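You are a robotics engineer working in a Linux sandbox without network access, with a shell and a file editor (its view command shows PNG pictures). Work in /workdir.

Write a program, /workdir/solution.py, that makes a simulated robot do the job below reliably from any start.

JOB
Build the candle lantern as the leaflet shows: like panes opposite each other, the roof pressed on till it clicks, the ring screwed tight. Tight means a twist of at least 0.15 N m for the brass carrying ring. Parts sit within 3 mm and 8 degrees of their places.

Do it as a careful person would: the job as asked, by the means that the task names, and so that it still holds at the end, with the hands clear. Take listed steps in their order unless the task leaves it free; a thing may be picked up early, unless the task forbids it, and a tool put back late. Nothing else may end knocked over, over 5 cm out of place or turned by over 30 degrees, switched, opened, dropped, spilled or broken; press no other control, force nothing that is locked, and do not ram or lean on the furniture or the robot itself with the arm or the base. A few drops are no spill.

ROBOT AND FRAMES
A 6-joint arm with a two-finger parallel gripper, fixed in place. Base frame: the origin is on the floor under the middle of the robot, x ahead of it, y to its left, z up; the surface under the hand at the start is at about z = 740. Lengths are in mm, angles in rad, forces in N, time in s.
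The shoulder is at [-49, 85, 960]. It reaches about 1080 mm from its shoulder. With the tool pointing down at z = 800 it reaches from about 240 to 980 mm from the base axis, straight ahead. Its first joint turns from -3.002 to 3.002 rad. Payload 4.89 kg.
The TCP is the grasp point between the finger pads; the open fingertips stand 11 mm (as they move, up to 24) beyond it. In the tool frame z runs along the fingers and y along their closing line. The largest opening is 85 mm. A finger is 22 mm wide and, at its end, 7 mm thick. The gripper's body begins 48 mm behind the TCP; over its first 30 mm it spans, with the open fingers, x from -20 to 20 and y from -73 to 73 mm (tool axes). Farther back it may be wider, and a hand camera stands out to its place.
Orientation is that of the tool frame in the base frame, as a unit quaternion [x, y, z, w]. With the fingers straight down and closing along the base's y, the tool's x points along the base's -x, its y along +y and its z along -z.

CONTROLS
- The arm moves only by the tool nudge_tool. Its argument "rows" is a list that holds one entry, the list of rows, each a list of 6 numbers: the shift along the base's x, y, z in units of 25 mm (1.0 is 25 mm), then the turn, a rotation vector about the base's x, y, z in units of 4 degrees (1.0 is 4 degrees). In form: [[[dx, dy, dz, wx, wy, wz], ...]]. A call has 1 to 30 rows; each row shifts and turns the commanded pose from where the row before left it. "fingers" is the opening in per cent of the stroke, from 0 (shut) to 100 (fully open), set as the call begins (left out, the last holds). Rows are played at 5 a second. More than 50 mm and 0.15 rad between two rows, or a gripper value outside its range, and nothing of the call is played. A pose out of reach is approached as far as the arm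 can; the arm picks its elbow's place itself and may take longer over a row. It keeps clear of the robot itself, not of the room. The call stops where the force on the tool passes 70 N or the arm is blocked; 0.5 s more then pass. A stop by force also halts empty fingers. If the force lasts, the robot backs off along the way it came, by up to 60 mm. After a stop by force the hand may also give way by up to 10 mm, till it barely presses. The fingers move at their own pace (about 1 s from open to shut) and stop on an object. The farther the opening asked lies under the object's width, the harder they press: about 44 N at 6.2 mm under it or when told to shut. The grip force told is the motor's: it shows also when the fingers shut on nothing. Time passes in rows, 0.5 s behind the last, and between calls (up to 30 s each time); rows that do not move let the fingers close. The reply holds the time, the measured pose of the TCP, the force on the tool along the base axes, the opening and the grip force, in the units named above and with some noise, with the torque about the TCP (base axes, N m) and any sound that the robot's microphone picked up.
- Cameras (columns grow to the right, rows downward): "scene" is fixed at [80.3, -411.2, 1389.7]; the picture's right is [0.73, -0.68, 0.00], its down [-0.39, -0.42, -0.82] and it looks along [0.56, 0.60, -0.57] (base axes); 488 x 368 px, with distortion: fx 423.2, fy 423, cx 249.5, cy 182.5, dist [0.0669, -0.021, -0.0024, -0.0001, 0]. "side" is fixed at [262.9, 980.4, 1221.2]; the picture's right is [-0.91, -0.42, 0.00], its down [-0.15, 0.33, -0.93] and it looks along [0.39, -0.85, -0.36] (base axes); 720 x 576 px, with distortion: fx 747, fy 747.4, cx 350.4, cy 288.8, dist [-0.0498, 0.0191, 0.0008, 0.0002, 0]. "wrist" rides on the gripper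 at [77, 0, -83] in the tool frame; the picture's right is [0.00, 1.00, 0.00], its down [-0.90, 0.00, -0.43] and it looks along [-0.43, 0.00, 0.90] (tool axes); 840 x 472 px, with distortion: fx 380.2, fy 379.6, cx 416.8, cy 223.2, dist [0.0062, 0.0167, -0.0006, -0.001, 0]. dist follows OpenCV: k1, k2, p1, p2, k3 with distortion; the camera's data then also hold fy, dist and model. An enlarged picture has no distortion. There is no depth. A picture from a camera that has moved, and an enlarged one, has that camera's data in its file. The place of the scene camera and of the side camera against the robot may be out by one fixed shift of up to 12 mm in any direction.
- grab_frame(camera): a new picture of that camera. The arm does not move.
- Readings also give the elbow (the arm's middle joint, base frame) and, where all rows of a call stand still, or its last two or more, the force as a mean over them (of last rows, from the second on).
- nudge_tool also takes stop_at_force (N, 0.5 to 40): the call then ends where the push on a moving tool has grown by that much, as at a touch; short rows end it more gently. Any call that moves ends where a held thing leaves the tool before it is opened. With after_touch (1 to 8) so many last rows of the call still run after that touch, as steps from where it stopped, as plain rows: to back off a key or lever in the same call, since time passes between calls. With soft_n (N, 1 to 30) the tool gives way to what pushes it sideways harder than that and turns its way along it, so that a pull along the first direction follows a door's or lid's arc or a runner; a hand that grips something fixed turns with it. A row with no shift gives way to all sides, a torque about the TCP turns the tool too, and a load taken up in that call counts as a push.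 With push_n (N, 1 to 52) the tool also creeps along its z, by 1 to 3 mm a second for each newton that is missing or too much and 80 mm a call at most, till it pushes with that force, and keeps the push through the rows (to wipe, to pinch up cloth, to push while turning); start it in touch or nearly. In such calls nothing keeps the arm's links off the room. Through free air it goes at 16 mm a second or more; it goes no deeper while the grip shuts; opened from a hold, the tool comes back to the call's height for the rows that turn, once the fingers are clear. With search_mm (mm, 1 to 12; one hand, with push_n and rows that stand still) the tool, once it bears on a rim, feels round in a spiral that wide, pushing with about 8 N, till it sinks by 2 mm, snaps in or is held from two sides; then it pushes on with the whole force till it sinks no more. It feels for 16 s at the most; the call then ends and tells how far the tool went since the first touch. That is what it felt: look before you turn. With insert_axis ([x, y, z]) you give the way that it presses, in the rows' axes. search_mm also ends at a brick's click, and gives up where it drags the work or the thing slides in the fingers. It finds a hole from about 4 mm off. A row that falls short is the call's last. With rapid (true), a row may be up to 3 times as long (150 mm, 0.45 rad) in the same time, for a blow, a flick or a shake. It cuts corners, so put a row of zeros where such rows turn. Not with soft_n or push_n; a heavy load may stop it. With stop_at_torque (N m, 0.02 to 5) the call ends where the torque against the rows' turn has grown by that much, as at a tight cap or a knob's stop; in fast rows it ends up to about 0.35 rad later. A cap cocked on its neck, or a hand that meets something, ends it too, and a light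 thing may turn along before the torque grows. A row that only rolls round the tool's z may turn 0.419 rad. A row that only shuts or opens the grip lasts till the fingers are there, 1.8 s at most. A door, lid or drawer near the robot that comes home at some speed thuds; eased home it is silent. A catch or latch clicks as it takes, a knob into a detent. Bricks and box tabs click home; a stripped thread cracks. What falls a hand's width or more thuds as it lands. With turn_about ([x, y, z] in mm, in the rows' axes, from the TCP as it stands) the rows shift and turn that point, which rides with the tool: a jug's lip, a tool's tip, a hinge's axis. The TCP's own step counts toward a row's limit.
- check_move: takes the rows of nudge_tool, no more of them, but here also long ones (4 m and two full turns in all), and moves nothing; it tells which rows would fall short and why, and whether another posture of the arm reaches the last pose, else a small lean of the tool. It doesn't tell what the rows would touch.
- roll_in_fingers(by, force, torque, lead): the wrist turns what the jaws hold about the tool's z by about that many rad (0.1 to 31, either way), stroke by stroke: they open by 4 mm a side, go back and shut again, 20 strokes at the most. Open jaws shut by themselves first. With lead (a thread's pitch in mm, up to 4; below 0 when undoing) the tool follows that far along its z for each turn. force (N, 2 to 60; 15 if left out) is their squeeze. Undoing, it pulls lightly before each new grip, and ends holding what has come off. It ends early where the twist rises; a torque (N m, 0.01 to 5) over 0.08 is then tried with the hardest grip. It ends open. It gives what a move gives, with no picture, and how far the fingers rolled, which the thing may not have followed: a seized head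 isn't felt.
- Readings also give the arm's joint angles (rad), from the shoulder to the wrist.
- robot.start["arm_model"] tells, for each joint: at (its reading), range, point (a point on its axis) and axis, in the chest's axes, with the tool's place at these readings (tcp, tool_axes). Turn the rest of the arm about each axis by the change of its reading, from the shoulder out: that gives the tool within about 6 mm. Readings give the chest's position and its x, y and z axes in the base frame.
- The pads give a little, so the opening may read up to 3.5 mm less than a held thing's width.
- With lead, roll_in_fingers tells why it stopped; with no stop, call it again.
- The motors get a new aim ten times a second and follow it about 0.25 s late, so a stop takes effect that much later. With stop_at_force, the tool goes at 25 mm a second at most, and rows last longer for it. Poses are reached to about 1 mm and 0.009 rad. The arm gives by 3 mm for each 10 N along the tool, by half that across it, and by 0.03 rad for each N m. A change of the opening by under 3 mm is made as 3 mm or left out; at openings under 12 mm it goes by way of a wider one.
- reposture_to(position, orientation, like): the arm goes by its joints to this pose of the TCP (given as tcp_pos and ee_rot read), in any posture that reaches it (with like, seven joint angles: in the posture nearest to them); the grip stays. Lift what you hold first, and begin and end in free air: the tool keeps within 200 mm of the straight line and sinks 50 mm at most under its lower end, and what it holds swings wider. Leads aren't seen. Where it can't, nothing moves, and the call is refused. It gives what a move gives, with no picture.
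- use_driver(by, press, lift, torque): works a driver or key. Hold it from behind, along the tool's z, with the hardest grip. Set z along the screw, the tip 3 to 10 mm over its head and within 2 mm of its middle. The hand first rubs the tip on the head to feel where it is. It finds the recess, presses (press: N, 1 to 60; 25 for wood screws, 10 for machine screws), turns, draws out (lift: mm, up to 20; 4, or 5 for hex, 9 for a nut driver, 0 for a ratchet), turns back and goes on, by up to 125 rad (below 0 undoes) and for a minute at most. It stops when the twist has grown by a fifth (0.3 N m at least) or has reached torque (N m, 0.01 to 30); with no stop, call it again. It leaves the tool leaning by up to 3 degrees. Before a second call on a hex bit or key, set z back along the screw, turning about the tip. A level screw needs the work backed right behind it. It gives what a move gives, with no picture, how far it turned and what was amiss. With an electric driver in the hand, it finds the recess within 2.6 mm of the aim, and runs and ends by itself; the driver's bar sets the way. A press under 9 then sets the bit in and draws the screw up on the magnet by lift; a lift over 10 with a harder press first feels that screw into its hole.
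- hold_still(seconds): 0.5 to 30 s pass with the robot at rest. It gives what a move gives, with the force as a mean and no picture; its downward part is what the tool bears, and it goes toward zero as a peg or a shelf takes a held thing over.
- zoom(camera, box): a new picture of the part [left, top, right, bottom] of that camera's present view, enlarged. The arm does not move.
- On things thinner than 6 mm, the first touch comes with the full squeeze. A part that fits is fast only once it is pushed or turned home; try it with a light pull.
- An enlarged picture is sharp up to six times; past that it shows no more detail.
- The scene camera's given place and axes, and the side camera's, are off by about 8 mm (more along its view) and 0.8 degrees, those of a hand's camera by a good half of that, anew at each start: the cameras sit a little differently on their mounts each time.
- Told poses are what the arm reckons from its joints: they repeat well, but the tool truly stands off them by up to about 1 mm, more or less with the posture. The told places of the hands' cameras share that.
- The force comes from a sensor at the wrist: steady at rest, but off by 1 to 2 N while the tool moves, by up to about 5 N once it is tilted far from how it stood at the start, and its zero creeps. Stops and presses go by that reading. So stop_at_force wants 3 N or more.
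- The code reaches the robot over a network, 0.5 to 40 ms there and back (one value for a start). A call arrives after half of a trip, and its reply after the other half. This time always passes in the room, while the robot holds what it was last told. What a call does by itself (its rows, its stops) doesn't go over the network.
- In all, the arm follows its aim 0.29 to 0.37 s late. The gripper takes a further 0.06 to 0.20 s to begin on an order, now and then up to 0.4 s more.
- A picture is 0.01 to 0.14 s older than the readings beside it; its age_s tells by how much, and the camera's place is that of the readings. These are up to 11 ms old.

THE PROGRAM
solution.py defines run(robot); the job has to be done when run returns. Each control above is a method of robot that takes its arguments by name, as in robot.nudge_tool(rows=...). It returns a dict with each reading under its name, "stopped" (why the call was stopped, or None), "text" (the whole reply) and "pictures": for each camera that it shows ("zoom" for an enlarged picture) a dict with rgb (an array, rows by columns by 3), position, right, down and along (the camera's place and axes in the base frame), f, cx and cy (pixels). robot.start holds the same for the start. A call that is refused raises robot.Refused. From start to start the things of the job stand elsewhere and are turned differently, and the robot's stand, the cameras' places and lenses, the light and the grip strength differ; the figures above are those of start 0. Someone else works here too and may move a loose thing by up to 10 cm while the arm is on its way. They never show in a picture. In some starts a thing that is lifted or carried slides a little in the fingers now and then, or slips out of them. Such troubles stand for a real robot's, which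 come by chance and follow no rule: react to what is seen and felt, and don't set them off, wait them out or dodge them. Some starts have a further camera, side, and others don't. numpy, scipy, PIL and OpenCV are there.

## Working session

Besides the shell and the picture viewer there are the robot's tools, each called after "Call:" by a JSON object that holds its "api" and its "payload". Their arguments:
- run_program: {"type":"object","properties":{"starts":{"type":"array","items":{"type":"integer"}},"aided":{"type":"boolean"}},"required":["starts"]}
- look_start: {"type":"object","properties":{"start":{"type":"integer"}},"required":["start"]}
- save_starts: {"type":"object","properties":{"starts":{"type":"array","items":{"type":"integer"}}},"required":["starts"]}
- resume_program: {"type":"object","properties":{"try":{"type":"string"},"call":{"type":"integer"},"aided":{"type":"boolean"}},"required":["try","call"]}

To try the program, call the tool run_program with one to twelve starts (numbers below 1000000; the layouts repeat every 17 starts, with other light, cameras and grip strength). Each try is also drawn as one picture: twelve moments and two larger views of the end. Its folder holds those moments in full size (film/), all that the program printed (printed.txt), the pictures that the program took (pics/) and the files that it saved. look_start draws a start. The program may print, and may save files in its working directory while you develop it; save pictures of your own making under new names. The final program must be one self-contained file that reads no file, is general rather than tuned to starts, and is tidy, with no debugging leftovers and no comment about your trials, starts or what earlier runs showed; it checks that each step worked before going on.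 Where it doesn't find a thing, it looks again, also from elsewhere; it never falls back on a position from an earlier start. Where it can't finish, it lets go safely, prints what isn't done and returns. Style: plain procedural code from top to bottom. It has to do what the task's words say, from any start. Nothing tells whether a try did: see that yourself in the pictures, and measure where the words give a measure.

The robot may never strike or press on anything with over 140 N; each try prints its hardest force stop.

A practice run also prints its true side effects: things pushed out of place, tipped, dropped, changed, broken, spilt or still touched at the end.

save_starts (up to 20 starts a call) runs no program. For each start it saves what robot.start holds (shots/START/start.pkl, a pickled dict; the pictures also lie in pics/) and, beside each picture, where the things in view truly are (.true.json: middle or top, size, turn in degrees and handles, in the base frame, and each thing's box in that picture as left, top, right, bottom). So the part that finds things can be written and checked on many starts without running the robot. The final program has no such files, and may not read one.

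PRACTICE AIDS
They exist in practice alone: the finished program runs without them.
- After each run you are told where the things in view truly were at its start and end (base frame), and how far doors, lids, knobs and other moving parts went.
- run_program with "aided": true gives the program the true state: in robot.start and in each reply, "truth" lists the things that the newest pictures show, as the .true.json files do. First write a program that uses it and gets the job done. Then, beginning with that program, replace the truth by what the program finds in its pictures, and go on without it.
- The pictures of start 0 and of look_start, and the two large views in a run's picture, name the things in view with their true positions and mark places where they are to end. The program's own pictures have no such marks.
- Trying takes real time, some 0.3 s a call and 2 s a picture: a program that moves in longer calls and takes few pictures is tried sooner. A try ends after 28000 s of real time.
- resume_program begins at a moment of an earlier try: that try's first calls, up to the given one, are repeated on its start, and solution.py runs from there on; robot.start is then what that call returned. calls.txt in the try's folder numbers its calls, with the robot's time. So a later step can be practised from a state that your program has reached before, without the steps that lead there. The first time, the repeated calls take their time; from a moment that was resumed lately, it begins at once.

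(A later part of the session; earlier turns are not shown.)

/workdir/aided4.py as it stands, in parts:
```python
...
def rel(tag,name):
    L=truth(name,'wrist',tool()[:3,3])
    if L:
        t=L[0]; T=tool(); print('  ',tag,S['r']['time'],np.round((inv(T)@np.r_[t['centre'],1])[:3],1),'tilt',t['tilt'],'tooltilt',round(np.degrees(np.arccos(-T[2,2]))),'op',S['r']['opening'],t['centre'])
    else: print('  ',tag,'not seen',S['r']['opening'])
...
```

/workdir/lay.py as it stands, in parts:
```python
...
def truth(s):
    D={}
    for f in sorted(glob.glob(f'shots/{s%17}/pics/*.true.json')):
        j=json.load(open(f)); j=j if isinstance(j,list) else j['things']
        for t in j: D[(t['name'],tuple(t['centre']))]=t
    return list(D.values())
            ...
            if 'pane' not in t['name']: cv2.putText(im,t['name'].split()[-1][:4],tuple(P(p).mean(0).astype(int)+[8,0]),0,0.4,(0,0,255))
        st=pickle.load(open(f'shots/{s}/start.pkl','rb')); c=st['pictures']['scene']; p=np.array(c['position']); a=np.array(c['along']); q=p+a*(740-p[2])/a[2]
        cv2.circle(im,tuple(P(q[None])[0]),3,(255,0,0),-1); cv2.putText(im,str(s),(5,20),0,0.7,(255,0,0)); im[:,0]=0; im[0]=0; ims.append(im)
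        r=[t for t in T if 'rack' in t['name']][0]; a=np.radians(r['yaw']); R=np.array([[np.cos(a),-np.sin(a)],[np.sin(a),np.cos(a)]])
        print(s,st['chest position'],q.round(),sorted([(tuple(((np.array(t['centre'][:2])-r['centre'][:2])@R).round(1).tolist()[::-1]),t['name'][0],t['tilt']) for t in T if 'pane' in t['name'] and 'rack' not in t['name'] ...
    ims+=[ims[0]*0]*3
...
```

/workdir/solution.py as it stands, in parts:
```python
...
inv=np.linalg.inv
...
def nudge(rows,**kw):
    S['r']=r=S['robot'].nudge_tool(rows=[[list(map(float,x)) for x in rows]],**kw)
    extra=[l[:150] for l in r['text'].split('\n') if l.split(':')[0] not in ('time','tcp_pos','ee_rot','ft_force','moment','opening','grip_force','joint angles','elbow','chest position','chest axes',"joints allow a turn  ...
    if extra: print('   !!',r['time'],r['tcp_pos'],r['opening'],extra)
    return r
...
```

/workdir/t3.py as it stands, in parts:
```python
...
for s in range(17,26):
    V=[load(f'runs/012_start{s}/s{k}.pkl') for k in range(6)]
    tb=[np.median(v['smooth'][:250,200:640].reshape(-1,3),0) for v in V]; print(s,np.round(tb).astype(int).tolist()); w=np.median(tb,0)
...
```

```bash
cd /workdir
cat > dev.py <<'E'
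"""Builds the candle lantern: cup, candle, amber panes, green panes, roof, cowl and ring.

Poses are 4 x 4 matrices in the base frame, in mm and degrees. A part's own frame lies in the middle
of its foot. Parts are found in the wrist camera by colour and placed by fitting their outlines.
"""
import cv2
import numpy as np
from numpy.linalg import inv, norm
from scipy.optimize import least_squares
from scipy.spatial.transform import Rotation
import pickle, os, time  #DEV


class Setback(Exception):
    """A step did not work out."""


# ---------------------------------------------------------------- geometry

def shift(x=0.0, y=0.0, z=0.0):
    pose = np.eye(4)
    pose[:3, 3] = x, y, z
    return pose


def twist(step):
    """The pose for a shift and a rotation vector."""
    pose = shift(*step[:3])
    pose[:3, :3] = cv2.Rodrigues(np.radians(step[3:6]))[0]
    return pose


def turn(axis, angle):
    return twist(np.eye(6)[3 + "xyz".index(axis)] * angle)


def apply(pose, points):
    return points @ pose[:3, :3].T + pose[:3, 3]


def at_height(pose, z):
    return shift(z=z - pose[2, 3]) @ pose


def lathe(*profile, sides=32):
    """The corners of a round convex piece, from (radius, height) pairs."""
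    angle = np.arange(sides) * 2 * np.pi / sides
    return np.vstack([np.c_[r * np.cos(angle), r * np.sin(angle), np.full(sides, z)] for r, z in profile])


def stack(*levels):
    """The corners of a convex piece, from rectangles (x from, x to, y from, y to, height)."""
    return np.array([(x, y, z) for x0, x1, y0, y1, z in levels for x in (x0, x1) for y in (y0, y1)], float)


def box(x0, x1, y0, y1, z0, z1):
    return stack((x0, x1, y0, y1, z0), (x0, x1, y0, y1, z1))


def square(*levels):
    return stack(*[(-half, half, -half, half, z) for half, z in levels])


def frame_shape():
    corner = [stack((43.5, 53, 43.5, 53, 14), (43.5, 53, 43.5, 53, 116), (45.5, 52, 45.5, 52, 122)),
              stack((49, 53, 39, 45.5, 14), (49, 53, 39, 45.5, 116), (51, 52.5, 39, 45.5, 122)),
              stack((39, 45.5, 49, 53, 14), (39, 45.5, 49, 53, 116), (39, 45.5, 51, 52.5, 122)),
              stack((39, 45, 39, 45, 14), (39, 45, 39, 45, 116), (39, 43, 39, 43, 122)),
              box(-45, 45, 49, 53, 14, 20)]
    base = square((55, 0), (57.2, 1), (58, 3), (58, 11), (57.2, 13), (55, 14))
    return [base] + [apply(turn("z", angle), piece) for angle in (0, 90, 180, 270) for piece in corner]


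def ring_shape():
    wire = lathe((3, 0), sides=12) + [0, 16, 0]
    hoop = [apply(shift(z=28) @ turn("x", angle), wire) for angle in range(0, 361, 15)]
    return [lathe((10.5, 0), (8.5, 12), (4.5, 16))] + [np.vstack(pair) for pair in zip(hoop, hoop[1:])]


def lying(tilt, along, height):
    """A rest pose: tipped toward +x, with the point `along` the part's axis at `height` over the table."""
    return shift(z=height) @ turn("y", tilt) @ shift(z=-along)


# ---------------------------------------------------------------- the kit and the robot

TABLE = 740.0
UPRIGHT = np.eye(4)
DOWN = turn("y", 180)
STILL = [0.0] * 6
LONGEST_STRETCH = 806
WIDEST_ROLL = 165

# shape: convex pieces; rests: (pose on the table, turn after which it looks the same); width: across
# the jaws; hold: the fingertips' height over the foot; grips: the turn between two possible grips;
# mouth, seat: the foot's height over the table where the part meets its place, and where it is home.
PARTS = {
    "lantern": dict(shape=frame_shape(), colour="solid", rests=[(UPRIGHT, 90)]),
    "rack": dict(shape=[box(-50, 50, -80, 80, 0, 24)], colour="tinted", rests=[(UPRIGHT, 360)]),
    "cup": dict(shape=[lathe((16, 0), (16, 3), (13, 14)), lathe((13, 14), (21, 21), (21, 24)),
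                       lathe((15.5, 24), (15.5, 40))],
                colour="brass", rests=[(UPRIGHT, 0), (lying(77, 22.5, 20.8), 360), (lying(109, 22.5, 20.3), 360)],
                width=31, hold=27, grips=15, mouth=28, seat=14),
    "candle": dict(shape=[lathe((10, 0), (11, 2), (11, 52), (7, 56))],
                   colour="wax", rests=[(UPRIGHT, 0), (lying(90, 32, 11), 360)],
                   width=22, hold=32, grips=15, mouth=54, seat=38),
    "pane": dict(shape=[box(-43, 43, -1.5, 1.5, 0, 104)], colour="tinted", rests=[],
                 width=3, hold=84, grips=180, mouth=122, seat=14),
    "roof": dict(shape=[square((60, 0), (60, 9), (21, 36)), lathe((19.4, 36), (19.4, 58)), lathe((3, 58), (3, 80))],
                 colour="tinted", rests=[(UPRIGHT, 90)],
                 width=38, hold=37.5, grips=90, mouth=122, seat=114),
    "cowl": dict(shape=[lathe((27, 0), (27, 8), (7, 13))], colour="dark", rests=[(UPRIGHT, 0)],
                 width=54, hold=1.5, grips=15, mouth=194, seat=172),
    "ring": dict(shape=ring_shape(), colour="yellow", rests=[(UPRIGHT, 180), (lying(99, 28, 5.5), 360)],
                 width=38, hold=18, grips=180, mouth=194, seat=185),
}

state = {}
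np.set_printoptions(precision=1, suppress=True, linewidth=200)  #DEV
def log(*a):  #DEV
    with open('log.txt', 'a') as f: print('%6.1f' % state['reading']['time'], *[ps(x) if getattr(x, 'shape', 0) == (4, 4) else round(float(x), 2) if isinstance(x, (float, np.floating)) else x for x in a], file=f)  #DEV
def ps(T): return '%s yaw %.1f tilt %.1f' % (T[:3, 3], np.degrees(np.arctan2(-T[0, 1], T[1, 1])), np.degrees(np.arccos(np.clip(T[2, 2], -1, 1))))  #DEV
def draw(view, shape, T, tag):  #DEV
    im = (255 * (view['rgb'][..., ::-1] / 255.) ** 0.7).astype(np.uint8).copy(); im[view['hidden'] > 0, 0] = 150  #DEV
    for u in outline(view, shape, T)[1]: cv2.circle(im, tuple(np.round(u * 16).astype(int)), 14, (255, 0, 255), -1, cv2.LINE_AA, 4)  #DEV
    state['n'] = state.get('n', 0) + 1; cv2.imwrite('d%03d_%s.jpg' % (state['n'], tag.replace(' ', '')), im); return 'd%03d' % state['n']  #DEV


def part(name):
    return PARTS[name.split()[-1]]


def shape_of(name):
    """A thing's pieces, with those of the parts that sit in it."""
    inside = state["contents"].get(name, {})
    return part(name)["shape"] + [apply(pose, piece) for other, pose in inside.items() for piece in part(other)["shape"]]


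def fingertip(opening):
    """How far the fingertips stand beyond the TCP."""
    return np.sqrt(57.5 ** 2 - (opening / 2 - 5.5) ** 2) - 33


def finger_boxes(opening):
    inner, end = opening / 2, fingertip(opening)
    one = [box(-11.5, 11.5, inner - 0.5, inner + 9, end - 20, end + 0.5),
           box(-13, 13, inner - 0.5, inner + 14, end - 42, end - 16),
           box(-20, 20, max(inner - 12, 0), inner + 34, -60, end - 38)]
    return one + [piece * [1, -1, 1] for piece in one]


def hand_boxes(opening):
    body = [box(-20, 20, -73, 73, -80, -48), box(-40, 40, -40, 40, -240, -55),
            box(30, 97, -24, 24, -135, -76), box(-55, -30, -30, 30, -122, -80)]
    return finger_boxes(opening) + body


def arm_at(position, axis):
    """The three wrist joints for this place and axis of the tool, and the direction that roll counts from."""
    wrist = position - 242 * axis
    x, y = (wrist - state["shoulder"])[:2]
    swing = np.arctan2(y, x) - np.arcsin(min(1, 134 / np.hypot(x, y)))
    side = np.array([-np.sin(swing), np.cos(swing), 0])
    out = np.cross(axis, side) / norm(np.cross(axis, side))
    return np.array([wrist, wrist - 100 * out, wrist - 100 * out - 134 * side]), out


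def stretch(pose):
    return norm(arm_at(pose[:3, 3], pose[:3, 2])[0][2] - state["shoulder"])


def roll(pose):
    out = arm_at(pose[:3, 3], pose[:3, 2])[1]
    return np.degrees(np.arctan2(out @ pose[:3, 1], -out @ pose[:3, 0]))


def reachable(pose):
    return 200 < stretch(pose) < LONGEST_STRETCH and abs(roll(pose)) < WIDEST_ROLL


def tool_pose(position, axis=(0, 0, -1), angle=0.0):
    """The tool's pose with this axis and roll, leaning outward if the arm's reach calls for it."""
    position = np.array(position, float)
    outward = (position - state["shoulder"]) * [1, 1, 0]
    for lean in np.arange(0, 1.2, 0.01):
        z = axis + lean * outward / norm(outward)
        z /= norm(z)
        joints, out = arm_at(position, z)
        if norm(joints[2] - state["shoulder"]) < LONGEST_STRETCH + 2:
            break
    pose = shift(*position)
    pose[:3, :3] = np.c_[-out, np.cross(out, z), z]
    return pose @ turn("z", angle)


# ---------------------------------------------------------------- room for the hand

def cloud(shape):
    """Points spread over a shape."""
    points = []
    for piece in shape:
        corners = piece[::1 + len(piece) // 25]
        points += [(corners[:, None] * share + corners * (1 - share)).reshape(-1, 3) for share in (0.25, 0.5)]
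    points = np.vstack(points)
    return points[np.unique(np.round(points / 7), axis=0, return_index=True)[1]]


def obstacles(skip=None):
    """Points on the leaflet and on all things but `skip` and the one in the hand."""
    points = [state["leaflet"]]
    for name, pose in state["places"].items():
        if name not in (skip, state["held"]):
            points.append(apply(pose, state["clouds"][name.split()[-1]]))
    return np.vstack(points)


def clearance(pose, boxes, points):
    """The least distance of the points from boxes that ride with the tool, and from the arm's wrist."""
    points = points[norm(points[:, :2] - pose[:2, 3], axis=1) < 450]
    local = apply(inv(pose), points)
    least = np.inf
    for corners in boxes:
        least = min(least, np.maximum(corners.min(0) - local, local - corners.max(0)).max(1).min(initial=np.inf))
    for joint in arm_at(pose[:3, 3], pose[:3, 2])[0]:
        least = min(least, norm(points - joint, axis=1).min(initial=joint[2] - TABLE) - 65)
    return least


# ---------------------------------------------------------------- moving

def tool():
    pose = shift(*state["reading"]["tcp_pos"])
    pose[:3, :3] = Rotation.from_quat(state["reading"]["ee_rot"]).as_matrix()
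    return pose


def nudge(rows, **options):
    """Plays the rows and tells whether they were stopped; raises Setback if the held part is gone."""
    reading = state["robot"].nudge_tool(rows=[np.array(rows, float).tolist()], **options)
    state["reading"] = reading
    state["sounds"] += " ".join(line for line in reading["text"].splitlines() if line.startswith("heard"))
    extra = [l[:110] for l in reading['text'].split('\n') if l.split(':')[0] not in ('time','tcp_pos','ee_rot','ft_force','moment','opening','grip_force','joint angles','elbow','chest position','chest axes',"joints allow a turn about the tool's z of",'mean force') and 'as much as was asked' not in l]  #DEV
    if extra: log('   !!', reading['tcp_pos'], reading['opening'], reading['ft_force'], extra)  #DEV
    if state["held"] and (reading["opening"] < part(state["held"])["width"] / 3 or "left the tool" in reading["text"]):
        name, state["held"] = state["held"], None
        state["places"][name] = at_height(tool() @ state["in hand"], TABLE)
        raise Setback(f"the {name} slipped out of the fingers")
    return bool(reading["stopped"])


def move(goal, step=40.0, **options):
    """Goes straight to the goal, `step` mm a row, and tells whether it was stopped on the way."""
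    start = last = tool()
    ends = [np.r_[pose[:3, 3], pose[:3, 2], roll(pose)] for pose in (start, goal)]
    change = ends[1] - ends[0]
    count = int(max(norm(change[:3]) / step, norm(change[3:6]) / 0.07, abs(change[6]) / 7)) + 1
    rows = []
    for k in range(1, count + 1):
        between = ends[0] + change * k / count
        pose = tool_pose(between[:3], between[3:6], between[6])
        rotation = Rotation.from_matrix(pose[:3, :3] @ last[:3, :3].T).as_rotvec(degrees=True)
        pieces = int(norm(rotation) / 8.4) + 1
        rows += [np.r_[(pose[:3, 3] - last[:3, 3]) / 25, rotation / 4] / pieces] * pieces
        last = pose
    rows.append(STILL)
    return any(nudge(rows[k:k + 30], **options) for k in range(0, len(rows), 30))


def go(goal, step=40.0, **options):
    if move(goal, step, **options):
        raise Setback("the hand met something on its way")


def settle(goal, point=(0, 0, 0)):
    """Trims the pose until this point of the tool's frame is where the goal puts it."""
    point = np.array(point, float)
    for trim in range(6):
        error = apply(goal, point) - apply(tool(), point)
        if norm(error * [1, 1, 0.5]) < 0.25:
            break
        nudge([np.r_[np.clip(error, -5, 5) / 25, 0, 0, 0], STILL])
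    log('   settle', trim, apply(goal, point) - apply(tool(), point), Rotation.from_matrix(goal[:3, :3].T @ tool()[:3, :3]).as_rotvec(degrees=True))  #DEV


def rise(height, step=25.0):
    if tool()[2, 3] < height - 1:
        go(at_height(tool(), height), step)


def lower(depth, step=1.5, force=5):
    """Goes straight down and tells whether it touched something."""
    return move(shift(z=-depth) @ tool(), step, stop_at_force=force)


def travel(goal):
    """Goes up as far as the things on the way call for, across, and down to the goal."""
    start, points = tool(), obstacles()
    depth, radius = 30, 100
    if state["held"]:
        load = apply(start @ state["in hand"], np.vstack(shape_of(state["held"])))
        depth = max(depth, start[2, 3] - load[:, 2].min())
    way = np.linspace(start[:2, 3], goal[:2, 3], 20)
    near = norm(points[:, None, :2] - way, axis=2).min(1) < radius
    height = points[near, 2].max(initial=TABLE) + depth + 25
    rise(height)
    go(at_height(goal, max(height, goal[2, 3])))
    if height > goal[2, 3]:
        go(goal, 25)


def jaws(opening):
    nudge([STILL] * 2, fingers=float(np.clip(opening / 0.85, 0, 100)))


# ---------------------------------------------------------------- pictures

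def project(view, pose, points):
    seen = apply(inv(view["told"] @ state["eye"]) @ pose, points) @ view["lens"].T
    return seen[..., :2] / np.maximum(seen[..., 2:], 5)


def on_level(view, pixel, height):
    """The point at this height that a pixel shows."""
    camera = view["told"] @ state["eye"]
    ray = camera[:3, :3] @ inv(view["lens"]) @ [*pixel, 1]
    return camera[:3, 3] + ray * (height - camera[2, 3]) / min(ray[2], -0.05)


def silhouette(view, shape, pose):
    mask = np.zeros(view["rgb"].shape[:2], np.uint8)
    pixels = np.round(project(view, pose, np.vstack(shape)) * 16).astype(np.int32)
    for corners in np.split(pixels, np.cumsum([len(piece) for piece in shape])[:-1]):
        cv2.fillConvexPoly(mask, cv2.convexHull(corners), 1, shift=4)
    return mask


def grown(mask, pixels):
    return cv2.dilate(mask.astype(np.uint8), np.ones((2 * int(pixels) + 1,) * 2, np.uint8))


def make_view(picture):
    """An undistorted wrist picture with its camera, and the pixels that the fingers hide."""
    lens = np.array([[picture["f"], 0, picture["cx"]], [0, picture.get("fy", picture["f"]), picture["cy"]], [0, 0, 1]])
    rgb = np.asarray(picture["rgb"], np.float32)
    if picture.get("dist") is not None:
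        maps = cv2.initUndistortRectifyMap(lens, np.array(picture["dist"]), None, lens, rgb.shape[1::-1], cv2.CV_32FC1)
        rgb = cv2.remap(rgb, *maps, cv2.INTER_LINEAR, borderMode=cv2.BORDER_REPLICATE)
    told = shift(*picture["position"])
    told[:3, :3] = Rotation.from_matrix(np.c_[picture["right"], picture["down"], picture["along"]]).as_matrix()
    view = dict(rgb=cv2.GaussianBlur(rgb, (0, 0), 0.9), lens=lens, told=told, tool=tool())
    fingers = silhouette(view, finger_boxes(state["reading"]["opening"]), tool())
    view["hidden"] = grown(fingers, state["eye error"] * lens[0, 0] / 115)
    return view


def table_colour(views):
    """The commonest bright colour."""
    pixels = np.vstack([view["rgb"][::4, ::4][view["hidden"][::4, ::4] == 0] for view in views]) + 8
    pixels = pixels[pixels.sum(1) > 0.6 * np.percentile(pixels.sum(1), 90)]
    hue = np.log(pixels[:, :2] / pixels[:, 1:])
    bins, counts = np.unique(np.round(hue / 0.03), axis=0, return_counts=True)
    return np.median(pixels[norm(hue - 0.03 * bins[counts.argmax()], axis=1) < 0.05], axis=0)


def colours(view):
    """Masks of the kit's colours, reckoned against the table's so that the light and the camera cancel."""
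    if "masks" not in view:
        relative = (view["rgb"] + 8) / state["table colour"]
        red, yellow = np.log(relative[..., 0] / relative[..., 1]), np.log(relative[..., 1] / relative[..., 2])
        light, tint = relative.max(2), np.hypot(red, yellow)
        dark = (light < 0.66) & (yellow < -0.04) & (abs(red) < 0.15) | (light < 0.3) & (tint < 0.2)
        tinted = (tint > 0.2) & (yellow > 0.08)
        golden = (yellow > 0.22) & (yellow > 1.7 * red) & (red > -0.04)
        view["red"], view["yellow"] = red, yellow
        view["masks"] = dict(dark=dark, tinted=tinted, solid=dark | tinted, yellow=golden,
                             brass=golden & (yellow > 0.35), wax=golden & (yellow < 0.72),
                             table=(tint < 0.07) & (light > 0.45),
                             paper=(yellow < -0.075) & (abs(red) < 0.07) & (light > 0.7))
    return view["masks"]


def look(name=None, pose=None, margin=12.0):
    """A new wrist picture: the whole of it, or enlarged on the place of this thing."""
    if name is None:
        view = state["whole view"] = make_view(state["robot"].grab_frame(camera="wrist")["pictures"]["wrist"])
    else:
        whole = state["whole view"]
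        corners = np.vstack(shape_of(name))
        corners = np.vstack([corners + step for step in np.r_[np.eye(3), -np.eye(3)] * margin])
        pixels = project(whole, whole["tool"] @ inv(tool()) @ pose, corners)
        size = np.array(whole["rgb"].shape[1::-1])
        low, high = np.clip(pixels.min(0), 0, size), np.clip(pixels.max(0), 0, size)
        half = size / 2 * np.clip(((high - low) / size).max(), 0.2, 1)
        middle = np.clip((low + high) / 2, half, size - half)
        window = [int(round(edge)) for edge in np.r_[middle - half, middle + half]]
        view = make_view(state["robot"].zoom(camera="wrist", box=window)["pictures"]["zoom"])
    if state["held"] not in (None, name):
        load = silhouette(view, shape_of(state["held"]), tool() @ state["in hand"])
        view["hidden"] |= grown(load, view["lens"][0, 0] / 60)
    return view


# ---------------------------------------------------------------- fitting outlines

def outline(view, shape, pose):
    """Visible points along a shape's outline: in its own frame, in the picture, and their outward normals."""
    corners = np.vstack(shape)
    pixels = project(view, pose, corners)
    first, second, offset = [], [], 0
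    for piece in shape:
        hull = offset + cv2.convexHull(pixels[offset:offset + len(piece)].astype(np.float32), returnPoints=False)[:, 0]
        first.append(hull)
        second.append(np.roll(hull, -1))
        offset += len(piece)
    first, second = np.concatenate(first), np.concatenate(second)
    sides = pixels[second] - pixels[first]
    lengths = norm(sides, axis=1)
    reached = np.r_[0, np.cumsum(lengths)]
    marks = np.arange(2, min(reached[-1], 1e5), 4)
    side = np.searchsorted(reached, marks) - 1
    share = ((marks - reached[side]) / lengths[side])[:, None]
    points = corners[first[side]] * (1 - share) + corners[second[side]] * share
    pixels = project(view, pose, points)
    normals = sides[side, ::-1] * [1, -1] / lengths[side, None]
    covered = silhouette(view, shape, pose) | view["hidden"]
    beyond = np.round(pixels + 2.5 * normals).astype(int)
    seen = ((beyond > 5) & (beyond < np.array(covered.shape[::-1]) - 5)).all(1)
    seen[seen] = covered[beyond[seen, 1], beyond[seen, 0]] == 0
    return points[seen], pixels[seen], normals[seen]


def edges(view, pixels, normals, reach, colour):
    """How far along each normal the thing's colour ends, and whether there is such an edge."""
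    steps = np.arange(-reach - 4, reach + 5.0)
    x, y = (pixels[:, None] + steps[:, None] * normals[:, None]).astype(np.float32).transpose(2, 0, 1)
    slope = norm(np.gradient(cv2.remap(view["rgb"], x, y, cv2.INTER_LINEAR, borderMode=cv2.BORDER_REPLICATE), axis=1), axis=2)
    match = cv2.remap(colours(view)[colour].astype(np.float32), x, y, cv2.INTER_LINEAR)
    inside, outside = np.maximum(np.roll(match, 2, 1), np.roll(match, 4, 1)), np.roll(match, -4, 1)
    peaks = (slope >= np.roll(slope, 1, 1)) & (slope >= np.roll(slope, -1, 1))
    merit = peaks * slope * (0.05 + inside) * (1.2 - outside) * np.exp(-0.5 * (steps / reach) ** 2)
    line, best = np.arange(len(pixels)), 4 + merit[:, 4:-4].argmax(1)
    before, at, after = (slope[line, best + k] for k in (-1, 0, 1))
    fraction = np.clip(0.5 * (before - after) / np.minimum(before - 2 * at + after, -1e-3), -1, 1)
    return steps[best] + fraction, (at > 4) & (inside[line, best] > 0.3) & peaks[line, best]


def match_outline(view, name, pose, reach):
    """Pairs outline points with edges up to `reach` mm off; also gives the share that lie right on an edge."""
    points, pixels, normals = outline(view, shape_of(name), pose)
    if len(points) < 8:
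        return points[:0], pixels[:0], normals[:0], 0.0
    scale = view["lens"][0, 0] / max(np.median(apply(inv(view["told"]) @ pose, points)[:, 2]), 50)
    offsets, found = edges(view, pixels, normals, max(3, int(reach * scale)), part(name)["colour"])
    support = np.mean(found & (abs(offsets) < max(1.0, 0.6 * scale)))
    return points[found], (pixels + offsets[:, None] * normals)[found], normals[found] / scale, support


def fit(views, name, pose, freedom, reaches=(5, 3, 1.5, 0.8), eye_freedom=STILL):
    """The pose at which the thing's outline fits the views best, and the share of it that edges bear out.

    `freedom` tells how far the thing may be off, along and about level axes that follow its heading;
    `eye_freedom` tells the same of the camera on its mount, which is then corrected as well.
    """
    pivot = shift(*pose[:3, 3]) @ turn("z", np.degrees(np.arctan2(-pose[0, 1], pose[1, 1])))
    local, eye = inv(pivot) @ pose, state["eye"]
    spread = np.diag(np.r_[freedom, eye_freedom].astype(float))
    spread = spread[spread.any(1)]

    def posed(unknowns):
        step = unknowns @ spread
        state["eye"] = eye @ twist(step[6:])
        return pivot @ twist(step[:6]) @ local

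    def misfit(unknowns, pairs):
        trial = posed(unknowns)
        gaps = [((project(view, trial, points) - pixels) * normals).sum(1)
                for view, (points, pixels, normals, _) in zip(views, pairs)]
        return np.concatenate(gaps + [np.repeat(0.05 * unknowns, 40)])

    unknowns = np.zeros(len(spread))
    for reach in reaches:
        pairs = [match_outline(view, name, posed(unknowns), reach) for view in views]
        unknowns = least_squares(misfit, unknowns, args=(pairs,), loss="cauchy", f_scale=reach / 4, max_nfev=12).x
    pose = posed(unknowns)
    return pose, min(match_outline(view, name, pose, 1.2)[3] for view in views)


# ---------------------------------------------------------------- finding things

def blobs(view, colour):
    """The patches of this colour that have the table round most of them."""
    masks = colours(view)
    mask = cv2.morphologyEx((masks[colour] & (view["hidden"] == 0)).astype(np.uint8), cv2.MORPH_CLOSE, np.ones((3, 3)))
    count, labels, sizes, middles = cv2.connectedComponentsWithStats(mask)
    for label in range(1, count):
        if sizes[label, cv2.CC_STAT_AREA] > 60:
            blob = labels == label
            around = (grown(blob, 8) > grown(blob, 3)) & (view["hidden"] == 0)
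            if masks["table"][around].sum() > 0.4 * around.sum():
                yield blob, middles[label]


def overlay(view, shape, pose, blob, middle):
    """Slides a shape over the table onto a blob; gives their overlap, the pose and the ratio of their areas."""
    centre = apply(pose, np.vstack(shape)).mean(0)
    aim = on_level(view, middle, centre[2])
    for _ in range(3):
        pose = shift(*(aim - centre)) @ pose
        whole = silhouette(view, shape, pose)
        mask = whole > view["hidden"]
        moments = cv2.moments(mask.view(np.uint8), True)
        if moments["m00"] < 1:
            return 0.0, pose, 0.0
        centre = on_level(view, (moments["m10"] / moments["m00"], moments["m01"] / moments["m00"]), centre[2])
    pixels = project(view, pose, np.vstack(shape))
    in_view = ((pixels > 0) & (pixels < mask.shape[::-1])).all(1).mean() * moments["m00"] / np.count_nonzero(whole)
    overlap = np.count_nonzero(mask & blob) / np.count_nonzero(mask | blob)
    return overlap * np.sqrt(in_view), pose, np.count_nonzero(blob) / moments["m00"]


def sightings(view, name):
    """Rough poses at which the view may show the thing, as (overlap, pose), the likeliest first."""
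    shape, found = shape_of(name), []
    for blob, middle in blobs(view, part(name)["colour"]):
        if name == "lantern" and "roof" not in state["contents"][name] and colours(view)["dark"][blob].mean() < 0.2:
            continue
        for rest, period in part(name)["rests"]:
            if not 0.35 < overlay(view, shape, shift(z=TABLE) @ rest, blob, middle)[2] < 2:
                continue
            for first in range(0, max(period, 1), 180):
                tries = [overlay(view, shape, shift(z=TABLE) @ turn("z", yaw) @ rest, blob, middle)[:2]
                         for yaw in np.unique(first + np.arange(15) * min(period, 180) / 15)]
                found.append(max(tries, key=lambda entry: entry[0]))
    return sorted([entry for entry in found if entry[0] > 0.45], key=lambda entry: -entry[0])
E
cat > t4.py <<'E'
from dev import *
from lay import truth
def setup():
    state.update(eye=np.eye(4),held=None,places={},shoulder=np.array([60,0,960.]),contents={'lantern':{},'rack':{f'{k} pane':shift(0,y,8) for k,y in enumerate((-60,-20,20,60))}}); state['eye error']=5
MOUNT=shift(76.8,0.9,-83.7); MOUNT[:3,:3]=Rotation.from_matrix(np.c_[[0.0018,1,-0.0005],[-0.9021,0.0014,-0.4315],[-0.4315,0.0012,0.9021]]).as_matrix()
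def told(p):
    T=shift(*p['position']); T[:3,:3]=Rotation.from_matrix(np.c_[p['right'],p['down'],p['along']]).as_matrix(); return T
def load(f,opening=85,mount=MOUNT):
    p=pickle.load(open(f,'rb')); T=told(p)@inv(mount)
    state['reading']=dict(tcp_pos=T[:3,3],ee_rot=Rotation.from_matrix(T[:3,:3]).as_quat(),opening=opening,time=0)
    return make_view(p)
if __name__=='__main__':
    import glob
    setup(); state['eye']=pickle.load(open('E0.pkl','rb'))[0]; state['eye error']=1; ims=[]
    for f in sorted(glob.glob('runs/003_start0/fing*.pkl')):
        v=load(f,int(f.split('fing')[1][:-4])*.85); im=(255*(v['rgb'][...,::-1]/255)**.5).astype(np.uint8).copy()
        cv2.drawContours(im,cv2.findContours(v['hidden'],cv2.RETR_LIST,cv2.CHAIN_APPROX_NONE)[0],-1,(0,0,255)); ims.append(im[220:])
    cv2.imwrite('v/a.png',np.vstack([np.hstack(ims[k:k+2]) for k in range(0,len(ims)-1,2)]))
E
rm -f v/a.png; python3 t4.py
```

```text
(no output)
```

View /workdir/v/a.png

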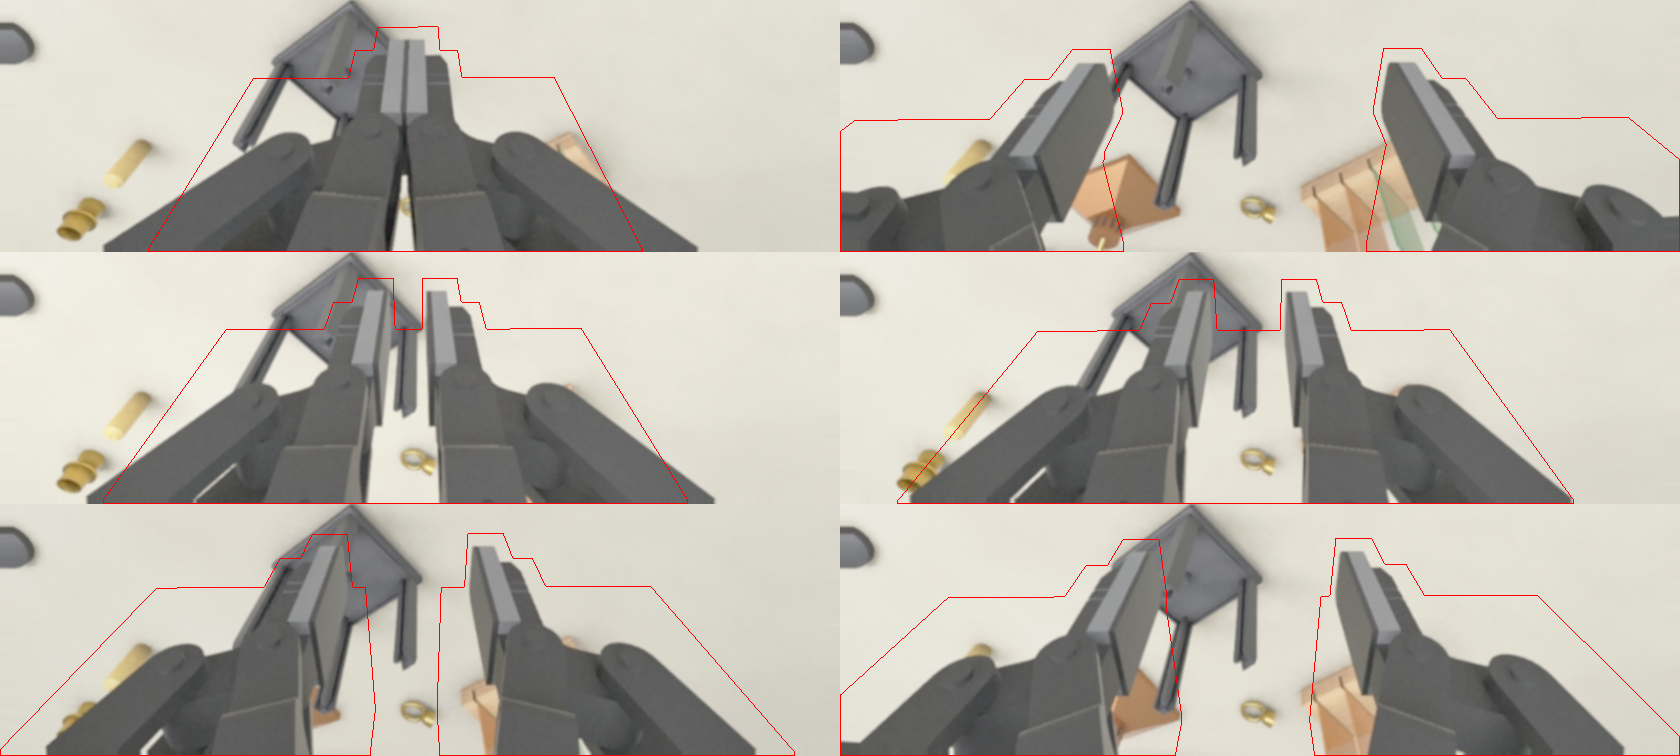

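```bash
cd /workdir && python3 - <<'E'
s=open('dev.py').read()
a=s.index("    one = [box(-11.5"); b=s.index("    return one +")
s=s[:a]+"""    one = [box(-11, 11, inner, inner + 8, end - 20, end),
           box(-12, 12, inner, inner + 14, end - 42, end - 13),
           box(-14, 14, inner - 1, inner + 34, -60, end - 44),
           box(-20, 20, inner - 2, inner + 42, -60, end - 64)]
"""+s[b:]
open('dev.py','w').write(s)
E
cat > t5.py <<'E'
from t4 import *
import time
for s in range(17,26):
    setup(); V=[load(f'runs/012_start{s}/s{k}.pkl') for k in range(6)]; state['table colour']=table_colour(V); out=[]; t0=time.time()
    T=truth(s); P=[t for t in T if t['name'].endswith('pane')]
    for n in ('lantern','rack','cup','candle','roof','cowl','ring'):
        c=np.mean([t['centre'] for t in P],0) if n=='rack' else [t for t in T if t['name'].endswith(n.replace('lantern','frame'))][0]['centre']
        L=sorted([(e[0],norm(e[1][:2,3]-c[:2]),e[1][2,2]) for v in V for e in sightings(v,n)],reverse=True)
        g=[l for l in L if l[1]<40]; b=[l for l in L if l[1]>=40]
        out.append('%s %.2f(%2.0f%s)/%.2f'%(n[:4],*(g[0][:2] if g else (0,0)),'' if g and g[0][2]>.9 else 'L',b[0][0] if b else 0))
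    print(s,*out,'%.0fs'%(time.time()-t0))
E
python3 t5.py
```

```text
17 lant 0.90( 2)/0.00 rack 0.95( 5)/0.67 cup 0.87( 4)/0.54 cand 0.92( 7L)/0.93 roof 0.96( 3)/0.63 cowl 0.90( 3)/0.00 ring 0.80(22L)/0.73 5s
18 lant 0.88( 4)/0.00 rack 0.92( 2)/0.64 cup 0.86(21L)/0.48 cand 0.88( 3)/0.79 roof 0.97( 2)/0.62 cowl 0.88( 2)/0.00 ring 0.73(23L)/0.74 6s
19 lant 0.90( 3)/0.00 rack 0.94( 3)/0.64 cup 0.89(21L)/0.53 cand 0.90( 4)/0.86 roof 0.96( 1)/0.59 cowl 0.91( 3)/0.00 ring 0.80(22L)/0.72 6s
20 lant 0.91( 2)/0.00 rack 0.93( 3)/0.67 cup 0.91( 3)/0.52 cand 0.90( 3)/0.87 roof 0.97( 3)/0.62 cowl 0.90( 3)/0.00 ring 0.75(25L)/0.72 6s
21 lant 0.82( 3)/0.00 rack 0.98( 6)/0.71 cup 0.88(20L)/0.53 cand 0.89( 1)/0.86 roof 0.97( 4)/0.63 cowl 0.89( 1)/0.54 ring 0.86(32L)/0.73 6s
22 lant 0.89( 8)/0.00 rack 0.92( 6)/0.68 cup 0.87( 4)/0.00 cand 0.87( 8)/0.62 roof 0.96( 3)/0.68 cowl 0.88( 5)/0.00 ring 0.81(25L)/0.70 6s
23 lant 0.89( 4)/0.00 rack 0.96( 6)/0.67 cup 0.88( 4)/0.61 cand 0.89( 3)/0.51 roof 0.97( 6)/0.60 cowl 0.87(10)/0.72 ring 0.81(27L)/0.73 7s
24 lant 0.86( 7)/0.00 rack 0.92( 8)/0.65 cup 0.84( 2)/0.47 cand 0.89( 6)/0.78 roof 0.97( 4)/0.59 cowl 0.86( 2)/0.00 ring 0.77(30L)/0.75 6s
25 lant 0.88( 9)/0.00 rack 0.93( 5)/0.71 cup 0.87( 5)/0.50 cand 0.87( 4)/0.76 roof 0.96( 7)/0.58 cowl 0.85( 8)/0.70 ring 0.81(29L)/0.72 5s
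```

```bash
cd /workdir && cat > t6.py <<'E'
from t4 import *
ims=[]
for s in range(17,26):
    setup(); V=[load(f'runs/012_start{s}/s{k}.pkl') for k in range(6)]; state['table colour']=table_colour(V)
    T=truth(s)
    for n in ('candle','cowl','cup'):
        c=[t for t in T if t['name'].endswith(n)][0]['centre']
        L=sorted([(e[0],e[1],v) for v in V for e in sightings(v,n) if norm(e[1][:2,3]-c[:2])>45],key=lambda e:-e[0])
        if L:
            o,P,v=L[0]; im=v['rgb'][...,::-1].astype(np.uint8).copy(); u=project(v,P,np.array([0,0,20.]))
            m=(colours(v)[part(n)['colour']]*255).astype(np.uint8)
            a=np.hstack([cv2.getRectSubPix(x,(80,80),tuple(map(float,u))) for x in (im,np.dstack([m]*3))]); a=cv2.resize(a,None,fx=2,fy=2); cv2.putText(a,f'{s} {n} {o:.2f}',(2,14),0,.5,(0,0,255)); ims.append(a)
while len(ims)%5: ims.append(ims[0]*0)
cv2.imwrite('v/a.png',np.vstack([np.hstack(ims[k:k+5]) for k in range(0,len(ims),5)]))
E
rm -f v/a.png; python3 t6.py
```

```text
(no output)
```

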